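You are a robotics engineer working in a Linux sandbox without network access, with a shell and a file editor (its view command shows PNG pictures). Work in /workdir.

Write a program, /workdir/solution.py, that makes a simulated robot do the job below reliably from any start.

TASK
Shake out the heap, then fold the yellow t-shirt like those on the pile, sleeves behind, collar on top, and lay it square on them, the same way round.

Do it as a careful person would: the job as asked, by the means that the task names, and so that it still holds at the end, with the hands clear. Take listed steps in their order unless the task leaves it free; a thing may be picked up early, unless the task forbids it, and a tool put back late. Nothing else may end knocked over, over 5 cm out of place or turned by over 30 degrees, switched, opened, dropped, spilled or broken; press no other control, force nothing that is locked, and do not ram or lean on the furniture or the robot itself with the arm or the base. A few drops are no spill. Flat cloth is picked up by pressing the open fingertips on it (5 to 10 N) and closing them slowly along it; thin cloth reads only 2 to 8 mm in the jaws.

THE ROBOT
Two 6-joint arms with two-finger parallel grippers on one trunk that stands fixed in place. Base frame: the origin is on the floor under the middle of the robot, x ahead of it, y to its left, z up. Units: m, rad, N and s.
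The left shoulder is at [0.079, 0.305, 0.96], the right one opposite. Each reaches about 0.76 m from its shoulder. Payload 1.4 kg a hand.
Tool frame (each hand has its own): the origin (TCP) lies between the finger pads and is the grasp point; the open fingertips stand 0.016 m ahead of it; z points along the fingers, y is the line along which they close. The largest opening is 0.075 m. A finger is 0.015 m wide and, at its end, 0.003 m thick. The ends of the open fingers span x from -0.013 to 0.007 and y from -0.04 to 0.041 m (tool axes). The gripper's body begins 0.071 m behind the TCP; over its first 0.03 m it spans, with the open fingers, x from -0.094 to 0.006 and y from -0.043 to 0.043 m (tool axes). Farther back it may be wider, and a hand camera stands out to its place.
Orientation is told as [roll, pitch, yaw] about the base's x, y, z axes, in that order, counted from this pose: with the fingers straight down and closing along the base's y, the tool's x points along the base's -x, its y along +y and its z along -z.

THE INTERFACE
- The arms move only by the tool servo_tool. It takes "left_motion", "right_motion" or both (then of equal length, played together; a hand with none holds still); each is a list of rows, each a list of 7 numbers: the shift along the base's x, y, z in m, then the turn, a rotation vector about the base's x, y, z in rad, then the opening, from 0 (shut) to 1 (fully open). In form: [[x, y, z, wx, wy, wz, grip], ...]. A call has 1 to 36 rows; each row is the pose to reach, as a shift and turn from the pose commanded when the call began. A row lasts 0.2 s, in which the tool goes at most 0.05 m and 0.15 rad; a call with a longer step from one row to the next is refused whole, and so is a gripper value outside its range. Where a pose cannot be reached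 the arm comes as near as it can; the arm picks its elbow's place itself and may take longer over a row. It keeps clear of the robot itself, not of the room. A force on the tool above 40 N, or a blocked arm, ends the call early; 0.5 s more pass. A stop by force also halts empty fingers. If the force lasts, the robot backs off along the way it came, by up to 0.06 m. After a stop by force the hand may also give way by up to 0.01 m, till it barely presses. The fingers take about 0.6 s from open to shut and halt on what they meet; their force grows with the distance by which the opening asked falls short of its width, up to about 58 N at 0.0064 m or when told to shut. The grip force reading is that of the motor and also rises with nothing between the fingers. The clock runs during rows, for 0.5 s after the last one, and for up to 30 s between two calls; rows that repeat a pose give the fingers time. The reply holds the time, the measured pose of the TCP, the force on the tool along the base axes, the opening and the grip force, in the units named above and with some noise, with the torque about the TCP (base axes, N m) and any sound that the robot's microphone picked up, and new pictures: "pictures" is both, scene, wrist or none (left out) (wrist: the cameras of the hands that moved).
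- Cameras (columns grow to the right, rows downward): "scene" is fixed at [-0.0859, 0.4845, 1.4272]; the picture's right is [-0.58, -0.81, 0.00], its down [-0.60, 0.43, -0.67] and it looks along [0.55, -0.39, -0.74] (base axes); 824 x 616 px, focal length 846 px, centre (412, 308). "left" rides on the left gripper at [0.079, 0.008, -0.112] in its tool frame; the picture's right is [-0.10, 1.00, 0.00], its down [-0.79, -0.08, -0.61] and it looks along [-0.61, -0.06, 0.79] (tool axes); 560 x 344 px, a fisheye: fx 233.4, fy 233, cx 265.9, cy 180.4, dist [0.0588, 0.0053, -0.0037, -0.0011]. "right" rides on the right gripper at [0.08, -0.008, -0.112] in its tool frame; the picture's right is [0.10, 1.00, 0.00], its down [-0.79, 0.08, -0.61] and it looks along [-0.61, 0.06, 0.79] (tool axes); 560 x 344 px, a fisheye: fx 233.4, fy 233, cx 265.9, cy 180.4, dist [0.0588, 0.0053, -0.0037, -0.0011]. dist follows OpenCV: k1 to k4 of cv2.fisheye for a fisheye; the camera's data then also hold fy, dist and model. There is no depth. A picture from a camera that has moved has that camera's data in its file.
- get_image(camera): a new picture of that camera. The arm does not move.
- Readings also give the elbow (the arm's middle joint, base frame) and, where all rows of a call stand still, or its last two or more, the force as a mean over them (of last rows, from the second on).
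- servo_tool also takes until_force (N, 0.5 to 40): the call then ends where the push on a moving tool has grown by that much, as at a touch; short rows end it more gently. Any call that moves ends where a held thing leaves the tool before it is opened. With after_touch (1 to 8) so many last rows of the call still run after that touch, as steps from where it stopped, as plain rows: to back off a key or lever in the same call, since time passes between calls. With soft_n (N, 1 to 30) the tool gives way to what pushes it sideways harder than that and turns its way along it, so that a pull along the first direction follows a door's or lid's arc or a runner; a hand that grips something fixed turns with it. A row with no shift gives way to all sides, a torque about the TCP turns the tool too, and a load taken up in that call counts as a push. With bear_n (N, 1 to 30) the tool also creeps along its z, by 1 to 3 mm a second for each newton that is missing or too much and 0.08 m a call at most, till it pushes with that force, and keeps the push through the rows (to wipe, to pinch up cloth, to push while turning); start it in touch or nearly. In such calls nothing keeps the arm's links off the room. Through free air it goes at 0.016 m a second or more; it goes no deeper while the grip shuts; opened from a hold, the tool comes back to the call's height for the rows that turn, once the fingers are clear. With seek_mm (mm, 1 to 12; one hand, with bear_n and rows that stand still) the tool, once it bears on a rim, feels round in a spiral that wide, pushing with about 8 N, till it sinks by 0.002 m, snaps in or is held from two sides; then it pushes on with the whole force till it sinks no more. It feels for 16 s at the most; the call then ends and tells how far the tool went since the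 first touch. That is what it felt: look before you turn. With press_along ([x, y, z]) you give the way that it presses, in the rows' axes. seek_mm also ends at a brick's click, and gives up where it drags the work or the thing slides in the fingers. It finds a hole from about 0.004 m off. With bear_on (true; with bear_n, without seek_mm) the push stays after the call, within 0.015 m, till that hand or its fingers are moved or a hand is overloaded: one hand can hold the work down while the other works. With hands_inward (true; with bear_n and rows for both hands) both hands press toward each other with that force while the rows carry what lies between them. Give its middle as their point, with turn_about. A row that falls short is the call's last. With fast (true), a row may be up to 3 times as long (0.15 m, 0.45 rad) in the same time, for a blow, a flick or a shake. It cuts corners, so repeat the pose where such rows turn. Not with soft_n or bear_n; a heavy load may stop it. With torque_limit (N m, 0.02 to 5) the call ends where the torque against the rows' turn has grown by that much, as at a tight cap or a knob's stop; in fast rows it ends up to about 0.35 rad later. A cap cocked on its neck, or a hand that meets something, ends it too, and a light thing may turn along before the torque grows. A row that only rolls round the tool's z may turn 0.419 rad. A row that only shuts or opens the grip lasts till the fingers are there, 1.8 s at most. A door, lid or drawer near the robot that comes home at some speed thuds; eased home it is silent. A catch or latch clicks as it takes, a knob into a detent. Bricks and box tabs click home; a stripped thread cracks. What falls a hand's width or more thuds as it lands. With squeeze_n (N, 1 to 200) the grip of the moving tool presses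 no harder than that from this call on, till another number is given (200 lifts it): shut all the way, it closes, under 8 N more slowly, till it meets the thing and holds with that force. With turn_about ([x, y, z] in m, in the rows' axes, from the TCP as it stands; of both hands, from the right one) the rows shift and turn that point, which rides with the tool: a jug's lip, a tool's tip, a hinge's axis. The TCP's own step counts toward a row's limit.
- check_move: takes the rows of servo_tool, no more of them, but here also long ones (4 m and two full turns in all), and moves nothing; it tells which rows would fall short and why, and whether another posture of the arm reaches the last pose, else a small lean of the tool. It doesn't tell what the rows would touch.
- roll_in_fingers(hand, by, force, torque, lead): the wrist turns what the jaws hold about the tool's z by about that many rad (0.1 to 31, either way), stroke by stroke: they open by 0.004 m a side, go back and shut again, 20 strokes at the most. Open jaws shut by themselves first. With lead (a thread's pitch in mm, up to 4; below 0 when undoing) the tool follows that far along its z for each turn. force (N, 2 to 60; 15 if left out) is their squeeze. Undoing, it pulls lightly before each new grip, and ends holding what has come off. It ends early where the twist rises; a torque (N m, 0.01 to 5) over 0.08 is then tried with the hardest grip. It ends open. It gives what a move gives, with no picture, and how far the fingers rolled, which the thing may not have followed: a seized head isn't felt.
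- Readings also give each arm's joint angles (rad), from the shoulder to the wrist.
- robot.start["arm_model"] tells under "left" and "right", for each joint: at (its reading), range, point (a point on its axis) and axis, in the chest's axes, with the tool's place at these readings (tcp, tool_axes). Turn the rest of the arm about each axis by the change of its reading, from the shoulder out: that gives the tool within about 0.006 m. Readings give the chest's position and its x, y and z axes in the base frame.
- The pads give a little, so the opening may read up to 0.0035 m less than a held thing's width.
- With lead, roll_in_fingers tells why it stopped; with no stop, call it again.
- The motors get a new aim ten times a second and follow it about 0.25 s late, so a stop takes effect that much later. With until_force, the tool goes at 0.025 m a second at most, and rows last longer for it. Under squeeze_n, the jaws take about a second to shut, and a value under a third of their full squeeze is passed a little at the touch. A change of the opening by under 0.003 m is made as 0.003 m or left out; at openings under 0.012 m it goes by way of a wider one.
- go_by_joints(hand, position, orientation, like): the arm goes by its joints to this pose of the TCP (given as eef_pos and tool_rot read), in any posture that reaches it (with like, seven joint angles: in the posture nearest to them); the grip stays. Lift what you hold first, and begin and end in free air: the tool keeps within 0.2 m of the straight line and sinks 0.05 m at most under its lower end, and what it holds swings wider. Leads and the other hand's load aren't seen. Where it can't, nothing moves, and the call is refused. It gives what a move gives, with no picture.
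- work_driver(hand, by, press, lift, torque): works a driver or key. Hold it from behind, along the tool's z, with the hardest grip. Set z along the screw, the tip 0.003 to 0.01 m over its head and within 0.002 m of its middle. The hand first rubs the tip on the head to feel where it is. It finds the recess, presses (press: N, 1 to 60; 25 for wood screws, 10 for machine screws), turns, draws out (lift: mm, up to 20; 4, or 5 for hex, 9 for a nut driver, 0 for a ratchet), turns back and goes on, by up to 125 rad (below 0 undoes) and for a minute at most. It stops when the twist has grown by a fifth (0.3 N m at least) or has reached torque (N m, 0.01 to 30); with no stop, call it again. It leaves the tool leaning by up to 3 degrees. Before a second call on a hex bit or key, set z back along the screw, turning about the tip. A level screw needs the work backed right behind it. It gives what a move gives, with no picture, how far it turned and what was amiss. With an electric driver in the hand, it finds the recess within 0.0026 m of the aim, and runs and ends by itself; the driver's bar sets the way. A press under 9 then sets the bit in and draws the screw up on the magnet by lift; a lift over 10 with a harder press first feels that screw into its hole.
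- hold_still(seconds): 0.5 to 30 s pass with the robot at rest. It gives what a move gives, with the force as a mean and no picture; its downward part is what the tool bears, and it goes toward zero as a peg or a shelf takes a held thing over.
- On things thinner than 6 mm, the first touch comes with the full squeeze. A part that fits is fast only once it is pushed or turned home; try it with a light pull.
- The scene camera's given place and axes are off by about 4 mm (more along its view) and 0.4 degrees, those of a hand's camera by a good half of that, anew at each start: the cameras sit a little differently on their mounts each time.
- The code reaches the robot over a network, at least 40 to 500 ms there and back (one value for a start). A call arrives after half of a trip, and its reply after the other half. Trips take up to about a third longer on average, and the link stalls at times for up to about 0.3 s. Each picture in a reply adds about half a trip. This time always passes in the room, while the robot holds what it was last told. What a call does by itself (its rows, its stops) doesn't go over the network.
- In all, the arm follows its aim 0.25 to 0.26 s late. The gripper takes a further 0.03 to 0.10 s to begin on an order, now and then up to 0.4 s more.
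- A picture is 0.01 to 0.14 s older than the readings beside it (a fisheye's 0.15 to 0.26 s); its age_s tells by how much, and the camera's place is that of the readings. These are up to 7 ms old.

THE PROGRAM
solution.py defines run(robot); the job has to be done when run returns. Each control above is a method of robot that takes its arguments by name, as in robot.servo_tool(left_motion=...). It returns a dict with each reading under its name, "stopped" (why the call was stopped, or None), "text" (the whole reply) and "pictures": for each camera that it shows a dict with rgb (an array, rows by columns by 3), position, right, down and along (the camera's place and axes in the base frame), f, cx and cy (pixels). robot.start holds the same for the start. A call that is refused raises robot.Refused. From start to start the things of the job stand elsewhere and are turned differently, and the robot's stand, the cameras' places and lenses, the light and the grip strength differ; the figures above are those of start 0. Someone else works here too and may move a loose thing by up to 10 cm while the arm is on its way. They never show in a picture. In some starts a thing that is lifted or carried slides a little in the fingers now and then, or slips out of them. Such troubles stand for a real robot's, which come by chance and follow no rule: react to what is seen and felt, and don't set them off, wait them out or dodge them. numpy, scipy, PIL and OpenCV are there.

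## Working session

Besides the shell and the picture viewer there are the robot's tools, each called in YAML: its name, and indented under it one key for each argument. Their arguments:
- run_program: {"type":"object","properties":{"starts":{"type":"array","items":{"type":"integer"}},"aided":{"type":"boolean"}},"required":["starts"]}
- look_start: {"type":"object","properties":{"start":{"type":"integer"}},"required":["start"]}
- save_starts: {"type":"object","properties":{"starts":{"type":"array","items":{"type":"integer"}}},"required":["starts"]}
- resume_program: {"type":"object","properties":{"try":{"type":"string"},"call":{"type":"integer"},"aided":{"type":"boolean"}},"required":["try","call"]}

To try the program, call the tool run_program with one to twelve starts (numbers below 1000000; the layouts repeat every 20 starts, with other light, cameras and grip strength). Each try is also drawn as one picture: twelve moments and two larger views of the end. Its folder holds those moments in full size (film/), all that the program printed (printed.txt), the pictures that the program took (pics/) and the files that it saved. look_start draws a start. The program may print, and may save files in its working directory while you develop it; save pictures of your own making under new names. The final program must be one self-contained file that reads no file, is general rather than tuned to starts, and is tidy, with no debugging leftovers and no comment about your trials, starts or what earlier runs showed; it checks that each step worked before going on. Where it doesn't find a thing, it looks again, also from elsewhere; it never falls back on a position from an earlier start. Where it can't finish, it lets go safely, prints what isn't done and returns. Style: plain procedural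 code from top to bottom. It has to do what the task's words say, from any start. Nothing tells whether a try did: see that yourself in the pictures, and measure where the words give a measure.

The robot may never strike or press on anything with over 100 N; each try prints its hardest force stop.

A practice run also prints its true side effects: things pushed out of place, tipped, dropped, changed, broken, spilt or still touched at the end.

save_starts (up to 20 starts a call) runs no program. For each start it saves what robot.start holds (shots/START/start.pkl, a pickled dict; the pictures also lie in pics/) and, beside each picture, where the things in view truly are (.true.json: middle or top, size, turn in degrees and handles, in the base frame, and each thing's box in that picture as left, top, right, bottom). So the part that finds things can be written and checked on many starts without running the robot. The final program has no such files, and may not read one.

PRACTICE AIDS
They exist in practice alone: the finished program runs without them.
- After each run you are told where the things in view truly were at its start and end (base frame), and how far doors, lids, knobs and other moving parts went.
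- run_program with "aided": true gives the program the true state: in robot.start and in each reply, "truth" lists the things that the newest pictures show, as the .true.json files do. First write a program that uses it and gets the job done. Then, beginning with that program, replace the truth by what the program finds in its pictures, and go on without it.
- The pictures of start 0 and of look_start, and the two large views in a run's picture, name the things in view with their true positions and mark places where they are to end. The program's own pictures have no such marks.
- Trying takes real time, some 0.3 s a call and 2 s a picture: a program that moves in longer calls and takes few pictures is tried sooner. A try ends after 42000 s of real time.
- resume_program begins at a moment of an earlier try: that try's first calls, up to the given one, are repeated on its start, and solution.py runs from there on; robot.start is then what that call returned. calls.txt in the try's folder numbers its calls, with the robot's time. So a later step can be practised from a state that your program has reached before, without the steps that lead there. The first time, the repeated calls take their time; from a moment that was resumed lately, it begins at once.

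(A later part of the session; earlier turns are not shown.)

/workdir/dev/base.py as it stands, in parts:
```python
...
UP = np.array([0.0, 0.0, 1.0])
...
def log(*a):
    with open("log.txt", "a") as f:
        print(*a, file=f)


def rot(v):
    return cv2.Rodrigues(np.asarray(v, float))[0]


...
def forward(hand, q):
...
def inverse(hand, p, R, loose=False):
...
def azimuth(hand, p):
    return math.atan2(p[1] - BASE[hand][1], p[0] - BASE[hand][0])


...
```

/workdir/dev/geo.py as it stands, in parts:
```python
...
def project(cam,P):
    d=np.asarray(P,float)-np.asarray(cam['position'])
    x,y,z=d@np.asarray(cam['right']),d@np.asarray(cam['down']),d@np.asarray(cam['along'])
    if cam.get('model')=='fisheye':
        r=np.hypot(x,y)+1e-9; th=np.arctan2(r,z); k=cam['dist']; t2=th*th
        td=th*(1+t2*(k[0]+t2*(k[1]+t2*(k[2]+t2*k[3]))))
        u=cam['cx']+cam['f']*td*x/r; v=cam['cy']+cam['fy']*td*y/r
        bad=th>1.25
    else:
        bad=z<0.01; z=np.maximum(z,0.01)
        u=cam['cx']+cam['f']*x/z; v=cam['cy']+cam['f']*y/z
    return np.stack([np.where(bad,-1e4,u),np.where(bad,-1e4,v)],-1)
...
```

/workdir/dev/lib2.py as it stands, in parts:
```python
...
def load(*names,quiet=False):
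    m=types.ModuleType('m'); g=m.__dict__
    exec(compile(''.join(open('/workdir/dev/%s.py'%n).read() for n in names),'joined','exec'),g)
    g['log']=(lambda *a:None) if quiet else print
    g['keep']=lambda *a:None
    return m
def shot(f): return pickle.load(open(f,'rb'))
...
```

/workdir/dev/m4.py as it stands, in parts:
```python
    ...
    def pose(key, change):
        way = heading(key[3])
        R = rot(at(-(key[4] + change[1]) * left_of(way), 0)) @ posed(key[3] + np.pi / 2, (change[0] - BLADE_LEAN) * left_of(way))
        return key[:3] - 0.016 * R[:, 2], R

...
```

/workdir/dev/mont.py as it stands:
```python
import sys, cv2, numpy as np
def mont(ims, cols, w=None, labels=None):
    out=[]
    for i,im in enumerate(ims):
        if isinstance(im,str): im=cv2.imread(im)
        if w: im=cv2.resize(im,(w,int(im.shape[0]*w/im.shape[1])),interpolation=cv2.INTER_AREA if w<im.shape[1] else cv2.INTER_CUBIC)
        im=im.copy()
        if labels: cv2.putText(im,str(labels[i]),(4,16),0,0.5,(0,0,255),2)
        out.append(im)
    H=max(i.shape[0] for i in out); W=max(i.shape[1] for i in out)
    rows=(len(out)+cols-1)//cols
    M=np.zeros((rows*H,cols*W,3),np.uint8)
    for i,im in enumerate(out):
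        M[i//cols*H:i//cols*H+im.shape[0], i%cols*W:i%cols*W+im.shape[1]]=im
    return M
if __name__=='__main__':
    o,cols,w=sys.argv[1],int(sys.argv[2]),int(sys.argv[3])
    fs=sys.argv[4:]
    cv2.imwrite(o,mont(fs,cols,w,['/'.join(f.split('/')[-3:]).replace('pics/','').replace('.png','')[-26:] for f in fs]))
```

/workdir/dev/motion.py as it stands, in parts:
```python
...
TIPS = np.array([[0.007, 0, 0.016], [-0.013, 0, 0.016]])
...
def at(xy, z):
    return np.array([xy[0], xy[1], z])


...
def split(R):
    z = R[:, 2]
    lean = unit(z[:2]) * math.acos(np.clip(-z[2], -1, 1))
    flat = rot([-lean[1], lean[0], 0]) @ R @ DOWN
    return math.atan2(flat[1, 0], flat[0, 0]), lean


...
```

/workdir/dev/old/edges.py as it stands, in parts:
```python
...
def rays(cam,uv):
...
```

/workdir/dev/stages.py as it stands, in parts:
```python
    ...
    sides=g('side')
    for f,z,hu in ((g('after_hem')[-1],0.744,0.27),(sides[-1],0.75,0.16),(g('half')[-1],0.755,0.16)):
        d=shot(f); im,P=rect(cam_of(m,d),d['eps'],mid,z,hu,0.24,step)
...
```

```bash
cd /workdir; cat > /tmp/t83.py <<'E'
import sys,re,glob,numpy as np,pickle
np.set_printoptions(precision=2,suppress=True,linewidth=200)
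M0=np.array([-0.212,0.773,0.601])
def arr(s): return np.array(s.replace(',',' ').split(),float)
pat=re.compile(r'  t=([\d.]+) \((\d+)s\) (left|right) to \[([^\]]*)\] y(\S+) \[([^\]]*)\] err \[([^\]]*)\] \[([^\]]*)\] F \[([^\]]*)\] open (\S+)')
rec=[]
for r in sorted(glob.glob('runs/04[38]_*')):
    L=open(r+'/log.txt').read().split('\n'); eps=np.zeros(3); cur=None; level={}; ls=None
    for l in L:
        if l.startswith('eps'): eps=arr(l.strip()[5:-1])
        if l.startswith('FLAT'): ls=None
        if l.startswith('WIDTHS'):
            side=int(l.split()[1]); A=[arr(x) for x in re.findall(r'\[([^\]]*)\]',l)]
            if side!=ls: lev=A[2]; ls=side
            if cur and cur['side']==side:
                cur.update(after=A[0],d=M0@eps,eps=eps,lev=lev); rec.append(cur)
            cur=None; before=A[0]
        k=re.match(r'MOVE (corner|sleeve|tuck) (-?1) \[([^\]]*)\]',l)
        if k: cur=dict(run=r[5:8],s=r.split('start')[1],kind=k[1],side=int(k[2]),pt=arr(k[3]),empty=0,before=before,fail=0)
        if cur and l.startswith('EMPTY'): cur['empty']+=1
        if cur and l.startswith('TROUBLE'): cur['fail']=1
for side in (1,-1):
    X=[q for q in rec if q['kind']=='sleeve' and q['side']==side and not q['fail'] and q['s'] not in('113','73')]
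    for q in X: q['dl']=np.clip(q['lev'][1],0.29,0.35)+0.01-q['pt'][1]
    for q in sorted(X,key=lambda q:q['dl']): print(side,'%3s'%q['s'],'flat sleeve',(np.abs(q['lev'])*1000).astype(int),'pt',(np.abs(q['pt'])*1000).astype(int),'dl %3.0f'%(q['dl']*1000),'e',q['empty'],(q['after']*1000).astype(int),'slope',int(1000*(q['after'][4]-q['after'][0])))
    A=np.array([[1,q['dl']*100,(abs(q['pt'][0])-0.205)*100,(q['pt'][1]-0.31)*100,q['d']*100,q['empty']] for q in X])
    for j in (0,1,2,4):
        y=np.array([q['after'][j] for q in X])*1000; x=np.linalg.lstsq(A,y,rcond=None)[0]; print(' station',j,'const,dl,u,w,d,e',x,'res %.1f of %.1f'%((y-A@x).std(),y.std()))
E
python3 /tmp/t83.py; grep -h "HALF\|FINAL\|CHECK" runs/043_*/log.txt runs/048_*/log.txt | wc -l; for r in runs/043_* runs/048_*; do echo $r $(grep "HALF" $r/log.txt | cut -c1-19| tr '\n' ' ') $(grep "FINAL" $r/log.txt | cut -c7-| tr '\n' ' '); done
```

```text
1 103 flat sleeve [210 300] pt [198 331] dl -21 e 0 [ 97 115 107  93  84] slope -12
1 100 flat sleeve [199 291] pt [197 313] dl -12 e 0 [100 101  95  88  85] slope -15
1  76 flat sleeve [199 363] pt [197 362] dl  -2 e 0 [72 79 82 92 95] slope 23
1  79 flat sleeve [203 310] pt [203 321] dl  -1 e 1 [88 88 85 88 88] slope 0
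1  66 flat sleeve [182 346] pt [182 347] dl   9 e 0 [ 94 103  98  94 100] slope 6
1  71 flat sleeve [215 335] pt [206 332] dl  13 e 0 [ 87  91  99 101 105] slope 18
1  82 flat sleeve [188 342] pt [185 338] dl  14 e 0 [84 96 88 82 87] slope 2
1 106 flat sleeve [222 327] pt [226 321] dl  16 e 0 [ 88  92  92  98 102] slope 13
1 105 flat sleeve [233 316] pt [234 309] dl  17 e 2 [ 93 101 104 110 115] slope 22
1 108 flat sleeve [212 321] pt [208 314] dl  17 e 0 [67 74 79 93 99] slope 32
1 119 flat sleeve [210 354] pt [205 342] dl  18 e 0 [ 91  97  94 100 105] slope 13
1 107 flat sleeve [193 346] pt [190 337] dl  19 e 0 [ 89  97  88  98 107] slope 18
1  67 flat sleeve [228 294] pt [212 283] dl  21 e 0 [ 85  97 100 100 100] slope 15
1 112 flat sleeve [222 314] pt [217 303] dl  21 e 2 [118 115  95 101 111] slope -6
1 102 flat sleeve [208 312] pt [209 300] dl  22 e 0 [ 90  96  92  97 105] slope 15
1 114 flat sleeve [204 355] pt [206 337] dl  23 e 0 [ 80  85  80  91 100] slope 20
1  65 flat sleeve [218 331] pt [217 318] dl  23 e 1 [106 112  89  91 100] slope -5
1 101 flat sleeve [228 336] pt [223 318] dl  28 e 2 [100 107 103 109 114] slope 13
1  68 flat sleeve [249 309] pt [235 286] dl  33 e 0 [ 96  92  93  97 104] slope 7
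1  79 flat sleeve [248 333] pt [243 308] dl  35 e 2 [ 93  95  98 112 120] slope 26
 station 0 const,dl,u,w,d,e [90.98 -0.23 -2.89 -2.47  0.71  7.32] res 8.4 of 10.9
 station 1 const,dl,u,w,d,e [97.9  -0.99 -3.47 -2.14  0.5   7.42] res 8.6 of 10.5
 station 2 const,dl,u,w,d,e [95.67 -2.45  0.99 -0.93 -0.31  3.65] res 6.6 of 7.7
 station 4 const,dl,u,w,d,e [91.3   4.08  1.91  1.22 -0.28  4.11] res 4.5 of 9.7
-1 101 flat sleeve [182 358] pt [182 354] dl   6 e 0 [74 84 88 86 80] slope 6
-1 112 flat sleeve [220 326] pt [222 322] dl  14 e 0 [75 80 82 82 87] slope 11
-1  71 flat sleeve [204 270] pt [197 282] dl  18 e 0 [59 68 68 73 80] slope 21
-1  66 flat sleeve [209 300] pt [210 290] dl  20 e 0 [82 85 88 91 93] slope 10
-1  76 flat sleeve [217 325] pt [217 315] dl  20 e 0 [56 61 73 80 88] slope 31
-1  67 flat sleeve [202 307] pt [202 295] dl  22 e 0 [63 69 72 77 81] slope 18
-1  79 flat sleeve [202 339] pt [201 327] dl  22 e 0 [64 73 76 82 82] slope 18
-1  79 flat sleeve [201 319] pt [209 307] dl  22 e 0 [48 58 65 74 72] slope 23
-1 100 flat sleeve [192 325] pt [195 313] dl  22 e 0 [58 68 76 80 87] slope 28
-1  82 flat sleeve [222 307] pt [214 292] dl  25 e 0 [85 86 82 78 79] slope -6
-1 119 flat sleeve [202 352] pt [199 333] dl  27 e 0 [42 58 69 78 82] slope 40
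-1 105 flat sleeve [240 329] pt [243 311] dl  28 e 1 [ 79  81  89  93 102] slope 22
-1 107 flat sleeve [189 334] pt [197 315] dl  29 e 0 [52 59 67 74 77] slope 25
-1 114 flat sleeve [187 266] pt [183 269] dl  31 e 0 [53 63 67 75 84] slope 31
-1 106 flat sleeve [196 355] pt [199 326] dl  34 e 0 [51 63 70 82 88] slope 37
-1 102 flat sleeve [212 337] pt [211 309] dl  38 e 0 [ 59  69  77  88 101] slope 42
-1 103 flat sleeve [203 262] pt [200 261] dl  39 e 0 [40 51 63 78 91] slope 51
-1  68 flat sleeve [203 265] pt [212 260] dl  40 e 0 [96 96 96 97 98] slope 2
-1 108 flat sleeve [202 270] pt [196 260] dl  40 e 0 [45 59 69 81 93] slope 48
-1  65 flat sleeve [237 340] pt [231 309] dl  41 e 0 [62 65 71 75 83] slope 21
 station 0 const,dl,u,w,d,e [82.29 -8.12  5.53 -1.87 -0.29 -0.02] res 12.1 of 14.9
 station 1 const,dl,u,w,d,e [85.02 -6.1   2.94 -1.14 -0.08  2.4 ] res 10.1 of 11.6
 station 2 const,dl,u,w,d,e [83.36 -3.31  1.92 -0.34  0.17  6.83] res 7.8 of 9.0
 station 4 const,dl,u,w,d,e [77.01  3.01  0.37 -0.38  0.34 13.62] res 5.9 of 7.8
71
runs/043_start61
runs/043_start63
runs/043_start65 HALF [0.185 0.226] sizes [-0.008 0.003] edges [ 0.029 -0.04 0.012 0.006] out [0.004 0.008 0.016 0.002] turn 0.20 print 0.012
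runs/043_start66 HALF [0.213 0.22 ] sizes [0.021 0.026] edges [0.015 0.006 0.009 0.017] out [0.003 0.002 0.013 0.005] turn -0.01 print 0.004
runs/043_start67 HALF [0.188 0.217] sizes [ 0.001 -0.004] edges [ 0.016 -0.016 -0.003 -0.002] out [0.002 0.006 0.008 0.002] turn 0.00 print 0.016
runs/043_start68 HALF [0.207 0.22 ]
runs/043_start71 HALF [0.192 0.222]
runs/043_start72
runs/043_start73 HALF [0.192 0.218] sizes [0.001 0.012] edges [ 0.037 -0.031 0.009 0.008] out [0.012 0.003 0.013 0.003] turn 0.10 print 0.006
runs/043_start76 HALF [0.188 0.244]
runs/043_start79 HALF [0.172 0.226] HALF [0.189 0.22 ] sizes [0.003 0.007] edges [ 0.03 -0.027 -0.004 0.022] out [0.007 0.014 0.006 0.004] turn 0.22 print -0.001 sizes [0.001 0.006] edges [ 0.025 -0.027 -0.01 0.017] out [0.011 0.009 0.012 0.004] turn 0.10 print 0.022
runs/043_start82 HALF [0.182 0.215] sizes [0.023 0.039] edges [ 0.026 -0.001 0.012 0.026] out [0.005 0.022 0.009 0.041] turn 0.03 print 0.001
runs/048_start100 HALF [0.187 0.217] sizes [-0.002 0.019] edges [ 0.008 -0.006 0.013 0.004] out [0.002 0.006 0.012 0.002] turn 0.11 print -0.006
runs/048_start101 HALF [0.204 0.234] sizes [0.038 0.008] edges [ 0.027 0.008 -0.01 0.024] out [0.011 0.005 0.016 0.003] turn 0.09 print 0.016
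runs/048_start102 HALF [0.205 0.226] sizes [0.019 0.014] edges [ 0.027 -0.009 0.013 0.002] out [0.004 0.012 0.007 0.002] turn 0.02 print 0.004
runs/048_start103 HALF [0.207 0.258] sizes [0.001 0.01 ] edges [ 0.009 -0.008 0.012 -0.002] out [0.002 0.006 0.017 0.003] turn 0.09 print 0.002
runs/048_start105 HALF [0.219 0.221] sizes [0.031 0.011] edges [ 0.018 0.012 -0.012 0.026] out [0.005 0.007 0.014 0.001] turn 0.07 print 0.001
runs/048_start106 HALF [0.191 0.218] sizes [0.023 0. ] edges [ 0.01 0.013 0.001 -0.001] out [0.015 0.009 0.004 0.006] turn 0.00 print 0.014
runs/048_start107 HALF [0.171 0.216] sizes [-0.007 0.003] edges [-0. -0.007 -0.006 0.009] out [0.006 0.017 0.009 0.002] turn 0.02 print 0.014
runs/048_start108
runs/048_start112 HALF [0.207 0.222] sizes [0.028 0.008] edges [ 0.027 0.009 -0.015 0.024] out [0.006 0.005 0.009 0.003] turn 0.12 print 0.009
runs/048_start113
runs/048_start114 HALF [0.181 0.211] sizes [ 0.009 -0.004] edges [ 0.004 0.004 0.004 -0.006] out [0.004 0.016 0.007 0.002] turn 0.08 print 0.003
runs/048_start119 HALF [0.193 0.218]
```

```bash
cd /workdir; cat dev/lib2.py; ls runs/048_start101 | head -30; grep -v "^  t=" runs/048_start101/log.txt | head -20 | cut -c1-220; cat runs/048_start101/printed.txt | tail -20 | cut -c1-250
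```

```text
import sys,glob,pickle,numpy as np,cv2,types
sys.path.insert(0,'/workdir/dev')
from mont import mont
def load(*names,quiet=False):
    m=types.ModuleType('m'); g=m.__dict__
    exec(compile(''.join(open('/workdir/dev/%s.py'%n).read() for n in names),'joined','exec'),g)
    g['log']=(lambda *a:None) if quiet else print
    g['keep']=lambda *a:None
    return m
def shot(f): return pickle.load(open(f,'rb'))
def cam_of(m,d):
    """runs the program's own picture() on a saved shot"""
    h=d['hand']; p,R=d['pose']
    class Rb:
        def get_image(s,camera): return dict(pictures={h:d['cam']})
    m.S.update(robot=Rb(),reply={h+'_eef_pos':p,h+'_tool_rot':m.Rotation.from_matrix(R@m.DOWN).as_euler('xyz'),h+'_opening':d['opening']})
    cam=m.picture(h)
    if 'weight' in d: m.S.update(weight=d['weight'],evidence=d['evidence'])
    else: m.S.update(weight=np.eye(3)*400,evidence=400*cam['axes'].T@d.get('turn',np.zeros(3)))
    return cam
def crop(im,x0=0.1,x1=0.85,y0=-0.1,y1=0.7,scale=1.0):
    i=lambda v:int(round((v+0.25)/0.002))
    im=np.ascontiguousarray(im[max(0,i(y0)):i(y1),max(0,i(x0)):i(x1)].swapaxes(0,1)[::-1,::-1])
    return cv2.resize(im,None,fx=scale,fy=scale,interpolation=cv2.INTER_AREA if scale<1 else cv2.INTER_LINEAR) if scale!=1 else im
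def px(xy): return tuple(int(round((v+0.25)/0.002)) for v in xy[:2])
def truth_of(d,name='yellow'):
    for t in d.get('truth') or []:
        if name in t['name']: return t
def name(f): return f.split('/')[-2][4:]+' '+f.split('/')[-1][5:-4].replace('_left','').replace('_right','R')
def box(m,im,frame,hw,w0,w1,col):
    cv2.polylines(im,[np.int32([px(m.world(q,frame)) for q in ((hw,w0),(hw,w1),(-hw,w1),(-hw,w0))])],True,col,1)
calls.txt
film.png
log.txt
printed.txt
shot_001_003_left_after_heap.pkl
shot_002_007_left_hover.pkl
shot_003_009_left_hover.pkl
shot_004_020_scene_hang.pkl
shot_005_031_left_after_tip.pkl
shot_006_035_left_hover.pkl
shot_007_046_scene_hang.pkl
shot_008_058_left_after_tip.pkl
shot_009_063_left_hover.pkl
shot_010_063_right_hover.pkl
shot_011_073_scene_hang.pkl
shot_012_084_left_after_pair.pkl
shot_013_089_left_hover.pkl
shot_014_089_right_hover.pkl
shot_015_091_right_hover.pkl
shot_016_096_right_hover.pkl
shot_017_108_scene_hang.pkl
shot_018_118_left_after_pair.pkl
shot_019_123_left_hover.pkl
shot_020_123_right_hover.pkl
shot_021_130_left_hover.pkl
shot_022_142_scene_hang.pkl
shot_023_152_left_after_pair.pkl
shot_024_155_left_hover.pkl
shot_025_166_scene_hang.pkl
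shot_026_178_left_after_tip.pkl
SNAP 1 after_heap left None None None None
STATE heap hem None area 0.029 print 0.0
MOVE tip
PINCH left (array([0.368, 0.24 ]), array([-0.236,  0.972])) (0.23819096453117578, array([-0.021,  0.087])) r 0.309 opening 0.051
shift left [-0.026  0.004] agree 0.96
shift again left [-0.026  0.004] agree 0.97
eps [-0.008  0.026  0.017]
SNAP 4 hang scene None None None None
SNAP 5 after_tip left None None None None
STATE tip hem None area 0.053 print 0.0
MOVE tip
PINCH left (array([0.428, 0.484]), array([ 0.66 , -0.751])) (0.7210527393158095, array([ 0.059, -0.068])) r 0.410 opening 0.051
shift left [-0.012  0.014] agree 0.96
eps [-0.025  0.031  0.017]
SNAP 7 hang scene None None None None
SNAP 8 after_tip left None None None None
STATE tip hem None area 0.061 print 0.002536
   strip 0.46634750991079604
   room 0.250
MOVE pair
While shaking out: an arm fell short of its goal
While letting go: an arm fell short of its goal
While letting go: a move was stopped: stopped in row 4 (left hand): the arm was blocked (forearm on the other arm); the commanded pose is now the measured one
While letting go: an arm fell short of its goal
While shaking out: an arm fell short of its goal
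The shirt does not lie neatly on the pile.
```

```bash
cd /workdir; cat > /tmp/t84.py <<'E'
import sys,re,glob,pickle; sys.path.insert(0,'/workdir/dev')
from lib2 import *
m=load('m1','m2',quiet=True)
def arr(s): return np.array(s.replace(',',' ').split(),float)
rec=[]
for r in sorted(glob.glob('runs/04[238]_*')):
    shots={int(f.split('shot_')[1][:3]):f for f in glob.glob(r+'/shot_*')}
    L=open(r+'/log.txt').read().split('\n'); n=0; g={}; first={}; move=None
    for l in L:
        if l.startswith('MOVE'): move=l.split()[1]
        if l.startswith('SNAP'):
            n=int(l.split()[1]); tag=l.split()[2]
            if tag.startswith('after') or tag in('side','half','flipped','onpile'):
                d=shot(shots[n]); z={'after_hem':0.744,'side':0.744,'half':0.755,'flipped':0.755,'onpile':0.782}.get(tag,0.748)
                view=dict(tag=tag,z=z,eps=d['eps'],pose=d['pose'],pos=np.array(d['cam']['position']),axes=np.column_stack([d['cam'][k] for k in('right','down','along')]))
        if l.startswith('PINCH'):
            h=l.split()[1]; g[h]=arr(re.search(r'\[([^\]]*)\]',l)[1]); first[h]=0
        if l.startswith('shift'):
            n+=1; w=l.split(); again=w[1]=='again'; h=w[2] if again else w[1]
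            if not again: first[h]+=1
            if first[h]>1: continue
            d=shot(shots[n]); assert d['hand']==h and d['tag']=='hover',(r,n)
            q=dict(run=r[5:8],s=r.split('start')[1],h=h,move=move,view=view,g=g[h],shift=arr(re.search(r'\[([^\]]*)\]',l)[1]),agree=float(w[-1]),pose=d['pose'],pos=np.array(d['cam']['position']),n=n)
            if again: rec[:]=[x for x in rec if not(x['s']==q['s'] and x['h']==h and x['n']==n-1)]
            rec.append(q)
pickle.dump(rec,open('/tmp/rays.pkl','wb')); print(len(rec))
E
python3 /tmp/t84.py
cat > /tmp/t85.py <<'E'
import sys,re,glob,pickle; sys.path.insert(0,'/workdir/dev')
from lib2 import *
from scipy.optimize import least_squares
np.set_printoptions(precision=3,suppress=True,linewidth=200)
m=load('m1','m2',quiet=True); UP=m.UP
rec=[q for q in pickle.load(open('/tmp/rays.pkl','rb')) if q['agree']>0.85 and q['move'] in('hem','change','corner','sleeve','tuck','half','pair','shoulders')]
for q in rec:
    v=q['view']; p=v['pose'][0]
    q['ray0']=(m.at(q['g'],v['z'])-p)@m.rot(v['axes']@v['eps'])+p-v['pos']
    q['ray1']=m.at(q['g']+q['shift'],v['z'])-q['pos']
    q['q0']=m.inverse('left',*v['pose']); q['q1']=m.inverse(q['h'],*q['pose'])
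def hit(hand,qq,pose,pos,ray,off,z,k,dp=0):
    p0,R0=m.forward(hand,qq); p1,R1=m.forward(hand,qq+off); T=R1@R0.T
    c=pose[0]+k*(p1-p0)+T@(pos-pose[0])+dp; d=T@ray
    return (c+d*(z-c[2])/d[2])[:2]
def res(X,off,k,hover=1):
    return np.array([hit('left',q['q0'],q['view']['pose'],q['view']['pos'],q['ray0'],off,q['view']['z'],k)-hit('left',q['q1'],q['pose'],q['pos'],q['ray1'],off*hover,q['view']['z'],k) for q in X])
S=sorted({q['s'] for q in rec},key=int); out={}
for name,idx,k,hover in (('now',[3,4,5],0,0),('tcp',[3,4,5],0,1),('fk',[3,4,5],1,1),('fk half',[3,4,5],.5,1),('fk6',[0,1,2,3,4,5],1,1)):
    R=[];O=[]
    for s in S:
        X=[q for q in rec if q['s']==s and q['h']=='left']
        def full(x): o=np.zeros(6); o[idx]=x; return o
        f=least_squares(lambda x:np.r_[res(X,full(x),k,hover).ravel()/0.004,x/np.array([.01,.01,.01,.05,.05,.05])[idx]],np.zeros(len(idx)),loss='soft_l1')
        R.append(res(X,full(f.x),k,hover)); O.append(full(f.x))
    A=np.vstack(R); out[name]=dict(zip(S,O)); O=np.array(O)
    print(name,len(A),'rms',A.std(0)*1000,'mad',np.median(np.abs(A),0)*1480,'offs mean',O.mean(0),'sd',O.std(0))
pickle.dump(out,open('/tmp/offs.pkl','wb'))
for s in S: print(s,out['now'][s][3:],out['fk'][s][3:],out['fk6'][s])
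E
python3 /tmp/t85.py
```

```text
1049
now 464 rms [5.434 5.748] mad [3.099 4.436] offs mean [ 0.     0.     0.     0.017 -0.    -0.006] sd [0.    0.    0.    0.04  0.013 0.031]
tcp 464 rms [5.294 4.732] mad [3.215 3.937] offs mean [ 0.     0.     0.     0.019 -0.001 -0.006] sd [0.    0.    0.    0.045 0.016 0.031]
fk 464 rms [4.889 3.72 ] mad [3.295 2.547] offs mean [ 0.     0.     0.     0.02  -0.004 -0.005] sd [0.    0.    0.    0.047 0.02  0.032]
fk half 464 rms [5.083 3.957] mad [3.26  2.934] offs mean [ 0.     0.     0.     0.02  -0.002 -0.006] sd [0.    0.    0.    0.046 0.018 0.032]
fk6 464 rms [3.15  3.371] mad [2.587 2.365] offs mean [ 0.     0.01  -0.006  0.023  0.001 -0.009] sd [0.    0.012 0.007 0.047 0.019 0.032]
44 [ 0.006 -0.038  0.054] [-0.006 -0.039  0.061] [-0.     0.014 -0.016  0.001 -0.036  0.06 ]
45 [ 0.052 -0.017 -0.014] [ 0.054 -0.031 -0.013] [-0.     0.014  0.     0.05  -0.017 -0.026]
47 [-0.043 -0.006  0.01 ] [-0.053  0.006  0.011] [-0.    -0.001 -0.005 -0.051  0.001  0.015]
49 [ 0.054  0.028 -0.073] [ 0.071  0.016 -0.082] [ 0.     0.001 -0.005  0.073  0.015 -0.081]
50 [-0.035  0.008 -0.024] [-0.038  0.013 -0.023] [ 0.     0.003 -0.008 -0.035  0.013 -0.021]
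52 [ 0.07  -0.013  0.003] [ 0.073 -0.035  0.006] [ 0.    -0.01  -0.004  0.075 -0.037  0.01 ]
54 [ 0.001  0.01  -0.047] [ 0.004  0.007 -0.05 ] [ 0.    -0.001 -0.003  0.005  0.006 -0.049]
55 [-0.047  0.001 -0.006] [-0.05  -0.002  0.002] [-0.     0.012  0.009 -0.054  0.009 -0.008]
57 [0.002 0.02  0.04 ] [0.005 0.034 0.033] [ 0.     0.008 -0.001  0.007  0.04   0.029]
58 [ 0.053 -0.001 -0.001] [ 0.06  -0.005 -0.004] [ 0.     0.014 -0.008  0.064 -0.    -0.007]
59 [ 0.002  0.007 -0.065] [ 0.008 -0.008 -0.062] [ 0.     0.007 -0.007  0.01  -0.006 -0.063]
61 [ 0.05  -0.001  0.014] [ 0.059 -0.001  0.005] [-0.     0.043 -0.008  0.063  0.017 -0.014]
62 [-0.034  0.007  0.027] [-0.039  0.015  0.027] [-0.     0.008 -0.01  -0.035  0.016  0.027]
63 [ 0.035  0.005 -0.034] [ 0.051 -0.011 -0.019] [ 0.     0.008  0.     0.051 -0.008 -0.02 ]
65 [ 0.06   0.001 -0.031] [ 0.073 -0.012 -0.029] [-0.     0.005 -0.013  0.077 -0.012 -0.028]
66 [-0.013  0.008  0.02 ] [-0.015  0.013  0.02 ] [ 0.     0.013 -0.01  -0.011  0.019  0.016]
67 [-0.04  -0.019  0.015] [-0.052 -0.022  0.023] [-0.     0.008 -0.001 -0.052 -0.015  0.018]
68 [ 0.033  0.018 -0.018] [ 0.041  0.028 -0.033] [ 0.     0.009 -0.001  0.041  0.031 -0.035]
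71 [0.031 0.009 0.027] [0.036 0.014 0.025] [ 0.     0.008 -0.002  0.037  0.017  0.024]
72 [ 0.058 -0.004 -0.005] [ 0.07  -0.023  0.009] [-0.     0.001 -0.009  0.073 -0.024  0.01 ]
73 [0.093 0.003 0.007] [ 0.106  0.003 -0.005] [ 0.     0.011 -0.005  0.109  0.009 -0.009]
76 [ 0.028  0.008 -0.029] [ 0.035  0.008 -0.035] [ 0.     0.004 -0.004  0.037  0.008 -0.035]
79 [ 0.    -0.001 -0.062] [ 0.003 -0.015 -0.059] [ 0.     0.001 -0.007  0.006 -0.017 -0.057]
82 [-0.029  0.001  0.035] [-0.037  0.012  0.033] [-0.     0.004 -0.007 -0.035  0.012  0.033]
100 [-0.    -0.011  0.024] [-0.004 -0.014  0.029] [-0.     0.002 -0.003 -0.003 -0.014  0.029]
101 [ 0.047  0.003 -0.005] [0.065 0.002 0.007] [ 0.     0.052 -0.031  0.078  0.023 -0.008]
102 [-0.029 -0.     0.033] [-0.036  0.008  0.033] [ 0.     0.008 -0.008 -0.033  0.011  0.032]
103 [ 0.045 -0.009 -0.013] [ 0.053 -0.016 -0.01 ] [ 0.     0.012 -0.008  0.057 -0.012 -0.012]
105 [ 0.048 -0.012 -0.03 ] [ 0.062 -0.023 -0.026] [ 0.     0.019 -0.009  0.066 -0.014 -0.033]
106 [-0.01   0.01   0.013] [-0.011  0.017  0.01 ] [-0.     0.005 -0.003 -0.01   0.019  0.009]
107 [-0.048 -0.012  0.013] [-0.055 -0.022  0.026] [-0.     0.018 -0.004 -0.054 -0.01   0.018]
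108 [ 0.034  0.024 -0.028] [ 0.043  0.034 -0.044] [-0.     0.    -0.003  0.044  0.033 -0.043]
112 [ 0.054 -0.023 -0.003] [ 0.061 -0.041  0.007] [ 0.     0.013  0.001  0.064 -0.03   0.001]
113 [0.097 0.    0.027] [0.106 0.002 0.008] [ 0.     0.032 -0.021  0.111  0.016 -0.001]
114 [-0.002 -0.001 -0.042] [ 0.001 -0.009 -0.041] [-0.     0.007 -0.002  0.003 -0.005 -0.043]
119 [-0.011 -0.012 -0.046] [-0.009 -0.031 -0.038] [-0.     0.024 -0.005 -0.006 -0.016 -0.048]
```

```bash
cd /workdir; cat > /tmp/t86.py <<'E'
import sys,re,glob,pickle; sys.path.insert(0,'/workdir/dev')
from lib2 import *
from scipy.optimize import least_squares
np.set_printoptions(precision=3,suppress=True,linewidth=200)
m=load('m1','m2',quiet=True); UP=m.UP
rec=[q for q in pickle.load(open('/tmp/rays.pkl','rb')) if q['agree']>0.85 and q['move'] in('hem','change','corner','sleeve','tuck','half','pair','shoulders')]
for q in rec:
    v=q['view']; p=v['pose'][0]
    q['ray0']=(m.at(q['g'],v['z'])-p)@m.rot(v['axes']@v['eps'])+p-v['pos']
    q['ray1']=m.at(q['g']+q['shift'],v['z'])-q['pos']
    q['q0']=m.inverse('left',*v['pose']); q['q1']=m.inverse(q['h'],*q['pose'])
def hit(hand,qq,pose,pos,ray,off,z):
    p0,R0=m.forward(hand,qq); p1,R1=m.forward(hand,qq+off); T=R1@R0.T
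    c=pose[0]+(p1-p0)+T@(pos-pose[0]); d=T@ray
    return (c+d*(z-c[2])/d[2])[:2]
def res(X,off):
    return np.array([hit('left',q['q0'],q['view']['pose'],q['view']['pos'],q['ray0'],off['left'],q['view']['z'])-hit(q['h'],q['q1'],q['pose'],q['pos'],q['ray1'],off[q['h']],q['view']['z']) for q in X])
if __name__=='__main__':
  S=sorted({q['s'] for q in rec},key=int); out={}
  P=[q for q in pickle.load(open('/tmp/pinches2.pkl','rb')) if q['att']==0 and q['move'] not in('flip','tow','lay','towon')]
  for q in P:
    st=next((s for s in q['steps'] if s[2]>5),q['steps'][-1]); q['zm'],q['F']=st[1],st[2]
  for name,idx,base in (('none',[],np.zeros(6)),('wrist',[3,4,5],np.zeros(6)),('wrist+sag',[3,4,5],np.array([0,0.008,-0.005,0,0,0])),('all',[0,1,2,3,4,5],np.array([0,0.008,-0.005,0,0,0]))):
    R={'left':[],'right':[]};O={}
    def full(x):
        o=np.tile(base,(2,1)); o[:,idx]+=x.reshape(2,-1); return dict(left=o[0],right=o[1])
    for s in S:
        X=[q for q in rec if q['s']==s]
        x=least_squares(lambda x:np.r_[res(X,full(x)).ravel()/0.004,x/np.tile(np.array([.005,.005,.005,.05,.025,.035])[idx],2)],np.zeros(2*len(idx)),loss='soft_l1').x if idx else np.zeros(0)
        O[s]=full(x)
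        for h in R: R[h].append(res([q for q in X if q['h']==h],O[s]).reshape(-1,2))
    out[name]=O
    for h in R:
        A=np.vstack(R[h]); o=np.array([O[s][h] for s in S])
        X=[q for q in P if q['h']==h and q['s'] in O]
        dz=[]
        for q in X:
            p=m.at(q['xy'],q['z0']); qq=m.inverse(h,p,q['R']); (p0,R0),(p1,R1)=m.forward(h,qq),m.forward(h,qq+O[q['s']][h])
            dz.append(p1[2]-p0[2]+(m.TIPS@R1.T)[:,2].min()-(m.TIPS@R0.T)[:,2].min())
        y=(np.array([q['zm'] for q in X])+dz)*1000
        G=np.array([[1,q['r']-0.45,q['lo'],abs(q['ls']),q['F']-8] for q in X]); c=np.linalg.lstsq(G,y,rcond=None)[0]; e=y-G@c; far=G[:,1]>0.1
        print(name,h,len(A),'mad',np.median(np.abs(A),0)*1480,'mean',o.mean(0)[3:],'sd',o.std(0)[3:],'| z fit',c,'rms %.2f far %.2f'%(e.std(),e[far].std()))
  pickle.dump(out,open('/tmp/offs.pkl','wb'))
E
python3 /tmp/t86.py
```

```text
none left 464 mad [34.415 15.154] mean [0. 0. 0.] sd [0. 0. 0.] | z fit [ 0.866 17.295 -3.257  0.705  0.251] rms 2.12 far 4.21
none right 321 mad [30.416 15.125] mean [0. 0. 0.] sd [0. 0. 0.] | z fit [-1.86  21.975  3.305 -2.464  0.58 ] rms 2.10 far 2.67
wrist left 464 mad [3.817 3.222] mean [ 0.02  -0.004 -0.007] sd [0.044 0.019 0.033] | z fit [ 2.634  6.674 -3.949 -2.727  0.005] rms 1.99 far 1.94
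wrist right 321 mad [2.729 3.165] mean [ 0.023  0.01  -0.005] sd [0.033 0.037 0.036] | z fit [  1.503 -13.62    5.092  -5.145   0.406] rms 2.44 far 2.95
wrist+sag left 464 mad [3.259 3.072] mean [ 0.022 -0.001 -0.008] sd [0.044 0.018 0.033] | z fit [ 0.3    1.231 -3.745 -3.193  0.009] rms 2.03 far 1.97
wrist+sag right 321 mad [2.945 3.07 ] mean [ 0.018  0.014 -0.005] sd [0.033 0.037 0.036] | z fit [ -0.967 -19.217   6.321  -4.176   0.401] rms 2.41 far 2.95
all left 464 mad [3.019 2.749] mean [ 0.022 -0.    -0.009] sd [0.045 0.018 0.033] | z fit [-0.885 -2.654 -6.763  0.093 -0.017] rms 3.17 far 4.85
all right 321 mad [2.74  2.852] mean [ 0.017  0.013 -0.005] sd [0.03  0.034 0.036] | z fit [  0.122 -29.441   7.487  -5.409   0.31 ] rms 2.62 far 3.09
```

```bash
cd /workdir; cat > /tmp/t87.py <<'E'
import sys,re,glob,pickle; sys.path.insert(0,'/workdir/dev')
from lib2 import *
np.set_printoptions(precision=2,suppress=True,linewidth=200)
m=load('m1',quiet=True); O=pickle.load(open('/tmp/offs.pkl','rb'))['wrist']
P=[q for q in pickle.load(open('/tmp/pinches2.pkl','rb')) if q['att']==0 and q['move'] not in('flip','tow','lay','towon') and q['s'] in O]
for q in P:
    h=q['h']; p=m.at(q['xy'],q['z0']); qq=m.inverse(h,p,q['R']); (p0,R0),(p1,R1)=m.forward(h,qq),m.forward(h,qq+O[q['s']][h])
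    q['dz']=p1[2]-p0[2]+(m.TIPS@R1.T)[:,2].min()-(m.TIPS@R0.T)[:,2].min(); q['d']=O[q['s']][h][3]; q['q4']=qq[3]
for h in('left','right'):
  for a,b in ((0,.27),(.27,.36),(.36,.44),(.44,.52),(.52,.57),(.57,.7)):
    X=[q for q in P if q['h']==h and a<=q['r']<b and q['run']!='042']
    if len(X)<8: continue
    F=np.array([q['steps'][0][2] for q in X]); c0=np.array([q['steps'][0][0] for q in X])*1000; dz=np.array([q['dz'] for q in X])*1000
    A=np.column_stack([np.ones(len(X)),dz]); x=np.linalg.lstsq(A,F,rcond=None)[0]
    miss=np.array([q['o']<0.00195 for q in X])
    print(h,a,len(X),'lean %.2f'%np.mean([q['lo'] for q in X]),'cmd %.1f'%c0.mean(),'dz %.1f sd %.1f'%(dz.mean(),dz.std()),'F %.1f sd %.1f'%(F.mean(),F.std()),'fit',x,'res %.1f'%(F-A@x).std(),'steps %.2f'%np.mean([len(q['steps']) for q in X]),'miss',miss.sum(),'air %.1f'%np.mean([q['air'] for q in X]))
X=[q for q in P if q['h']=='left' and q['r']>0.52]
print(' '.join('%.2f:%.0f/%.1f%s'%(q['d'],q['steps'][-1][2],q['o']*1000,'*' if q['o']<0.00195 else '') for q in sorted(X,key=lambda q:q['d'])))
E
python3 /tmp/t87.py
```

```text
left 0 49 lean -0.13 cmd -3.3 dz 1.1 sd 3.1 F 16.1 sd 7.0 fit [17.276 -1.032] res 6.2 steps 2.53 miss 2 air 1.8
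left 0.27 187 lean 0.00 cmd -3.9 dz 1.2 sd 2.1 F 15.6 sd 6.2 fit [17.143 -1.355] res 5.5 steps 2.15 miss 12 air 2.0
left 0.36 66 lean -0.02 cmd -4.9 dz 1.2 sd 2.0 F 13.2 sd 2.1 fit [13.448 -0.175] res 2.0 steps 1.20 miss 7 air 1.6
left 0.44 42 lean 0.06 cmd -4.6 dz 0.5 sd 1.4 F 10.6 sd 2.6 fit [10.637  0.024] res 2.6 steps 1.07 miss 5 air 1.0
left 0.52 34 lean 0.35 cmd -2.6 dz -0.8 sd 2.6 F 9.2 sd 4.4 fit [ 8.024 -1.431] res 2.3 steps 1.44 miss 10 air 1.3
left 0.57 49 lean 0.54 cmd -2.1 dz -2.8 sd 3.6 F 10.8 sd 5.5 fit [ 6.823 -1.419] res 2.0 steps 1.65 miss 25 air 1.0
right 0.44 81 lean 0.18 cmd -4.2 dz 0.6 sd 2.6 F 12.8 sd 4.9 fit [13.236 -0.735] res 4.5 steps 1.52 miss 7 air 1.6
right 0.52 88 lean 0.17 cmd -4.5 dz -0.3 sd 1.4 F 11.9 sd 3.3 fit [11.692 -0.691] res 3.1 steps 1.17 miss 6 air 1.4
right 0.57 43 lean 0.54 cmd -2.2 dz -2.2 sd 2.9 F 10.6 sd 5.6 fit [ 8.782 -0.83 ] res 5.1 steps 1.49 miss 9 air 1.1
-0.05:6/2.0 -0.05:8/2.6 -0.05:5/3.8 -0.05:6/3.2 -0.05:5/3.5 -0.05:8/3.5 -0.05:8/3.2 -0.05:10/2.2 -0.05:8/2.3 -0.05:6/2.7 -0.05:7/2.6 -0.04:6/2.1 -0.04:6/3.5 -0.04:7/2.8 -0.04:7/2.6 -0.04:7/4.0 -0.04:6/3.9 -0.04:8/2.6 -0.03:5/2.4 -0.03:6/2.9 -0.01:8/2.2 -0.01:5/3.3 -0.01:7/2.2 -0.01:10/3.8 -0.01:7/2.8 -0.01:9/2.8 -0.01:5/2.2 -0.01:10/3.1 -0.00:8/1.4* -0.00:5/2.7 -0.00:7/4.8 -0.00:6/2.9 -0.00:8/2.6 0.00:5/3.6 0.00:8/3.6 0.01:7/2.1 0.01:6/0.0* 0.01:8/2.7 0.01:6/3.0 0.01:8/0.0* 0.01:7/3.4 0.01:9/2.8 0.01:8/2.2 0.01:7/3.7 0.01:8/2.5 0.01:8/0.6* 0.01:8/2.5 0.03:10/2.6 0.03:9/2.9 0.03:11/2.1 0.03:11/3.1 0.03:11/3.4 0.04:12/0.0* 0.04:10/2.7 0.04:11/2.3 0.04:12/2.3 0.04:13/0.0* 0.05:12/1.9* 0.05:11/0.0* 0.05:12/2.8 0.06:13/0.0* 0.06:15/0.0* 0.06:10/0.0* 0.06:10/0.0* 0.06:14/0.0* 0.06:13/0.0* 0.06:9/0.0* 0.06:10/0.0* 0.06:12/1.6* 0.06:12/0.0* 0.06:14/1.8* 0.06:9/1.9* 0.06:11/0.0*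 0.06:13/0.0* 0.06:10/0.0* 0.06:12/1.8* 0.06:14/1.9* 0.06:14/2.3 0.06:9/0.0* 0.06:9/0.0* 0.06:9/0.0* 0.06:8/0.0* 0.06:14/2.9 0.06:15/3.2 0.06:9/2.5 0.06:12/2.2 0.06:13/0.0* 0.06:9/2.3 0.06:14/2.1 0.07:9/2.4 0.07:11/1.5* 0.07:8/2.6 0.07:8/2.3 0.07:9/0.0* 0.07:13/0.0* 0.07:10/0.0* 0.07:12/1.6* 0.07:12/2.3 0.10:10/0.0* 0.10:10/1.6* 0.10:12/0.0* 0.10:11/0.0* 0.10:8/0.0* 0.10:14/4.1 0.10:10/0.0* 0.10:10/0.0* 0.10:11/3.7
```

```bash
cd /workdir; cat >> /tmp/t87.py <<'E'
print()
X=[q for q in P if q['h']=='right' and q['r']>0.55]
print(' '.join('%.2f:%.0f/%.1f%s'%(q['d'],q['steps'][0][2],q['o']*1000,'*' if q['o']<0.00195 else '') for q in sorted(X,key=lambda q:q['d'])))
X=[q for q in P if q['h']=='right' and q['r']<=0.55]
print([(round(a,2),sum(q['o']<0.00195 for q in X if a<=q['d']<b),sum(1 for q in X if a<=q['d']<b)) for a,b in ((-1,-.01),(-.01,.02),(.02,.05),(.05,1))])
X=[q for q in P if q['h']=='left' and q['r']<=0.52]
print([(round(a,2),sum(q['o']<0.00195 for q in X if a<=q['d']<b),sum(1 for q in X if a<=q['d']<b)) for a,b in ((-1,-.03),(-.03,.02),(.02,.05),(.05,.08),(.08,1))])
E
python3 /tmp/t87.py | tail -3; python3 - <<'E'
import pickle,numpy as np
np.set_printoptions(precision=3,suppress=True,linewidth=200)
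O=pickle.load(open('/tmp/offs.pkl','rb'))['wrist+sag']
A=np.array([np.r_[o['left'][3:],o['right'][3:]] for o in O.values()]); print(np.corrcoef(A.T))
E
```

```text
-0.03:11/1.8* -0.03:11/4.0 -0.03:3/2.6 -0.03:3/0.0* -0.03:8/2.9 -0.03:5/4.2 -0.03:12/2.3 -0.02:8/4.2 -0.02:5/4.2 -0.01:6/2.3 -0.01:2/0.0* -0.01:3/2.3 -0.01:6/3.7 -0.01:9/2.6 -0.01:17/4.4 0.00:6/2.5 0.00:7/4.5 0.01:6/3.1 0.01:5/1.6* 0.01:4/2.7 0.01:6/2.5 0.01:12/2.7 0.01:12/1.9* 0.01:16/4.0 0.02:11/4.4 0.02:13/2.4 0.03:8/2.2 0.03:17/2.3 0.03:6/4.4 0.03:5/1.8* 0.03:4/3.2 0.03:9/4.0 0.03:15/4.0 0.03:15/2.2 0.03:19/3.4 0.03:11/2.2 0.03:10/2.8 0.03:10/3.1 0.04:6/1.9* 0.04:18/3.9 0.04:18/2.4 0.04:18/2.6 0.04:21/4.4 0.04:10/3.1 0.04:18/3.4 0.04:14/0.0* 0.04:6/2.7 0.04:22/1.3* 0.04:7/3.6 0.04:3/3.2 0.04:14/4.3 0.04:14/2.9 0.04:5/3.6 0.04:17/4.0 0.04:14/1.9* 0.04:11/3.1 0.04:9/4.0 0.04:15/4.8 0.04:9/2.6 0.04:10/2.6 0.04:11/4.8 0.05:15/4.5 0.05:12/3.2 0.05:16/2.4 0.05:8/2.9 0.05:20/4.3 0.06:9/4.3 0.06:6/2.2 0.06:12/2.3 0.06:9/3.2 0.06:11/3.1 0.06:4/1.7* 0.06:14/4.3 0.06:11/3.8 0.06:13/3.6 0.07:7/2.6 0.07:12/2.6 0.07:11/2.2 0.07:14/4.2 0.07:17/2.6 0.07:16/2.8 0.08:12/0.0* 0.08:16/2.2 0.08:16/2.0 0.08:23/3.2 0.08:16/2.0 0.08:14/5.2 0.09:25/3.9
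[(-1, 8, 87), (-0.01, 6, 42), (0.02, 3, 63), (0.05, 1, 32)]
[(-1, 11, 128), (-0.03, 8, 116), (0.02, 7, 97), (0.05, 14, 143), (0.08, 4, 22)]
[[ 1.     0.167 -0.43   0.511  0.699  0.121]
 [ 0.167  1.    -0.148 -0.444  0.444 -0.028]
 [-0.43  -0.148  1.    -0.22  -0.338  0.052]
 [ 0.511 -0.444 -0.22   1.    -0.115  0.101]
 [ 0.699  0.444 -0.338 -0.115  1.     0.274]
 [ 0.121 -0.028  0.052  0.101  0.274  1.   ]]
```

```bash
cd /workdir; ls shots | tr '\n' ' '; grep -l "^PILE" runs/04[238]_*/log.txt | sed 's/.*start//; s/\/log.txt//' | tr '\n' ' '; echo; grep -h "^PILE" runs/042_start44/log.txt runs/048_start101/log.txt | cut -c1-330
```

```text
0 1 10 11 12 13 14 15 16 17 18 19 2 3 4 5 6 7 8 9 44 49 50 55 57 58 59 65 66 67 73 79 82 100 101 102 103 105 106 107 112 114 
PILE (array([0.09 , 0.591]), array([0.387, 0.922])) close (array([0.097, 0.588]), array([0.387, 0.922])) 0.67906183 true {'name': 'folded white t-shirt', 'centre': [0.089, 0.601, 0.771], 'size': [0.189, 0.229, 0.021], 'yaw': -22.0, 'tilt': 0, 'foot_top_z': [0.761, 0.782]}
PILE (array([0.019, 0.645]), array([0.873, 0.487])) close (array([0.011, 0.643]), array([0.873, 0.487])) 0.73818624 true None
```

save_starts:
  starts: [44,49,50,55,57,58,59,65,66,67,73,79,82,100,101,102,105,107,112,114]

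```text
shots/44: start.pkl, pics/000_scene.true.json, pics/000_right.true.json, pics/000_left.true.json
shots/49: start.pkl, pics/000_scene.true.json, pics/000_right.true.json, pics/000_left.true.json
shots/50: start.pkl, pics/000_scene.true.json, pics/000_right.true.json, pics/000_left.true.json
shots/55: start.pkl, pics/000_scene.true.json, pics/000_right.true.json, pics/000_left.true.json
shots/57: start.pkl, pics/000_scene.true.json, pics/000_right.true.json, pics/000_left.true.json
shots/58: start.pkl, pics/000_scene.true.json, pics/000_right.true.json, pics/000_left.true.json
shots/59: start.pkl, pics/000_scene.true.json, pics/000_right.true.json, pics/000_left.true.json
shots/65: start.pkl, pics/000_scene.true.json, pics/000_right.true.json, pics/000_left.true.json
shots/66: start.pkl, pics/000_scene.true.json, pics/000_right.true.json, pics/000_left.true.json
shots/67: start.pkl, pics/000_scene.true.json, pics/000_right.true.json, pics/000_left.true.json
shots/73: start.pkl, pics/000_scene.true.json, pics/000_right.true.json, pics/000_left.true.json
shots/79: start.pkl, pics/000_scene.true.json, pics/000_right.true.json, pics/000_left.true.json
shots/82: start.pkl, pics/000_scene.true.json, pics/000_right.true.json, pics/000_left.true.json
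shots/100: start.pkl, pics/000_scene.true.json, pics/000_right.true.json, pics/000_left.true.json
shots/101: start.pkl, pics/000_scene.true.json, pics/000_right.true.json, pics/000_left.true.json
shots/102: start.pkl, pics/000_scene.true.json, pics/000_right.true.json, pics/000_left.true.json
shots/105: start.pkl, pics/000_scene.true.json, pics/000_right.true.json, pics/000_left.true.json
shots/107: start.pkl, pics/000_scene.true.json, pics/000_right.true.json, pics/000_left.true.json
shots/112: start.pkl, pics/000_scene.true.json, pics/000_right.true.json, pics/000_left.true.json
shots/114: start.pkl, pics/000_scene.true.json, pics/000_right.true.json, pics/000_left.true.json
```

```bash
cd /workdir; python3 -c "
import json
for s in (1,101,4,44): print([(t['name'],t['centre'],t['yaw']) for t in (lambda j:j if isinstance(j,list) else list(j.values())[0])(json.load(open('shots/%d/pics/000_scene.true.json'%s)))])"
cat > /tmp/t88.py <<'E'
import sys,re,glob,pickle,json; sys.path.insert(0,'/workdir/dev')
from lib2 import *
np.set_printoptions(precision=1,suppress=True,linewidth=200)
m=load('m1','m2',quiet=True); O=pickle.load(open('/tmp/offs.pkl','rb'))['wrist']
def arr(s): return np.array(s.replace(',',' ').split(),float)
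def hit(qq,pose,pos,ray,off,z):
    p0,R0=m.forward('left',qq); p1,R1=m.forward('left',qq+off); T=R1@R0.T
    c=pose[0]+(p1-p0)+T@(pos-pose[0]); d=T@ray
    return (c+d*(z-c[2])/d[2])[:2]
rows=[]
for r in sorted(glob.glob('runs/04[238]_*')):
    s=r.split('start')[1]; L=[l for l in open(r+'/log.txt') if l.startswith('PILE')]
    if not L: continue
    true=None
    for f in glob.glob('shots/%s/pics/*.true.json'%s)+glob.glob('shots/%d/pics/*.true.json'%(int(s)%20)):
        j=json.load(open(f)); j=j if isinstance(j,list) else list(j.values())[0]
        for t in j:
            if 'white' in t['name'] and true is None: true=np.array(t['centre'][:2])
    if true is None: continue
    A=[arr(x) for x in re.findall(r'array\(\[([^\]]*)\]',L[0])]
    fc=sorted(glob.glob(r+'/shot_*pileclose*'))[0]; n=int(fc.split('shot_')[1][:3]); dl=shot(glob.glob(r+'/shot_%03d_*'%(n-1))[0]); dc=shot(fc)
    p=dl['pose'][0]; axes=np.column_stack([dl['cam'][k] for k in('right','down','along')]); pos=np.array(dl['cam']['position'])
    ray=(m.at(A[0],0.772)-p)@m.rot(axes@dl['eps'])+p-pos
    a=hit(m.inverse('left',*dl['pose']),dl['pose'],pos,ray,O[s]['left'],0.772)
    pos=np.array(dc['cam']['position']); b=hit(m.inverse('left',*dc['pose']),dc['pose'],pos,m.at(A[2],0.774)-pos,O[s]['left'],0.774)
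    rows.append([*O[s]['left'][3:],*(a-true),*(b-true),*(A[2]-true)])
    print('%3s'%s,O[s]['left'][3:]*100,'az %.2f'%m.azimuth('left',true),'look',(a-true)*1000,'close',(b-true)*1000,'read close',(A[2]-true)*1000)
X=np.array(rows); G=np.column_stack([X[:,:3],np.ones(len(X))]); c=np.linalg.lstsq(G,X[:,3:],rcond=None)[0]; print(c*1000); print((X[:,3:]-G@c).std(0)*1000,X[:,3:].std(0)*1000)
E
python3 /tmp/t88.py
```

```text
Traceback (most recent call last):
  File "<string>", line 3, in <module>
    for s in (1,101,4,44): print([(t['name'],t['centre'],t['yaw']) for t in (lambda j:j if isinstance(j,list) else list(j.values())[0])(json.load(open('shots/%d/pics/000_scene.true.json'%s)))])
                                                                            ~~~~~~~~~~~~~~~~~~~~~~~~~~~~~~~~~~~~~~~~~~~~~~~~~~~~~~~~~~~^^^^^^^^^^^^^^^^^^^^^^^^^^^^^^^^^^^^^^^^^^^^^^^^^^^^^^^^
TypeError: 'float' object is not iterable
Traceback (most recent call last):
  File "/tmp/t88.py", line 17, in <module>
    for t in j:
             ^
TypeError: 'float' object is not iterable
```

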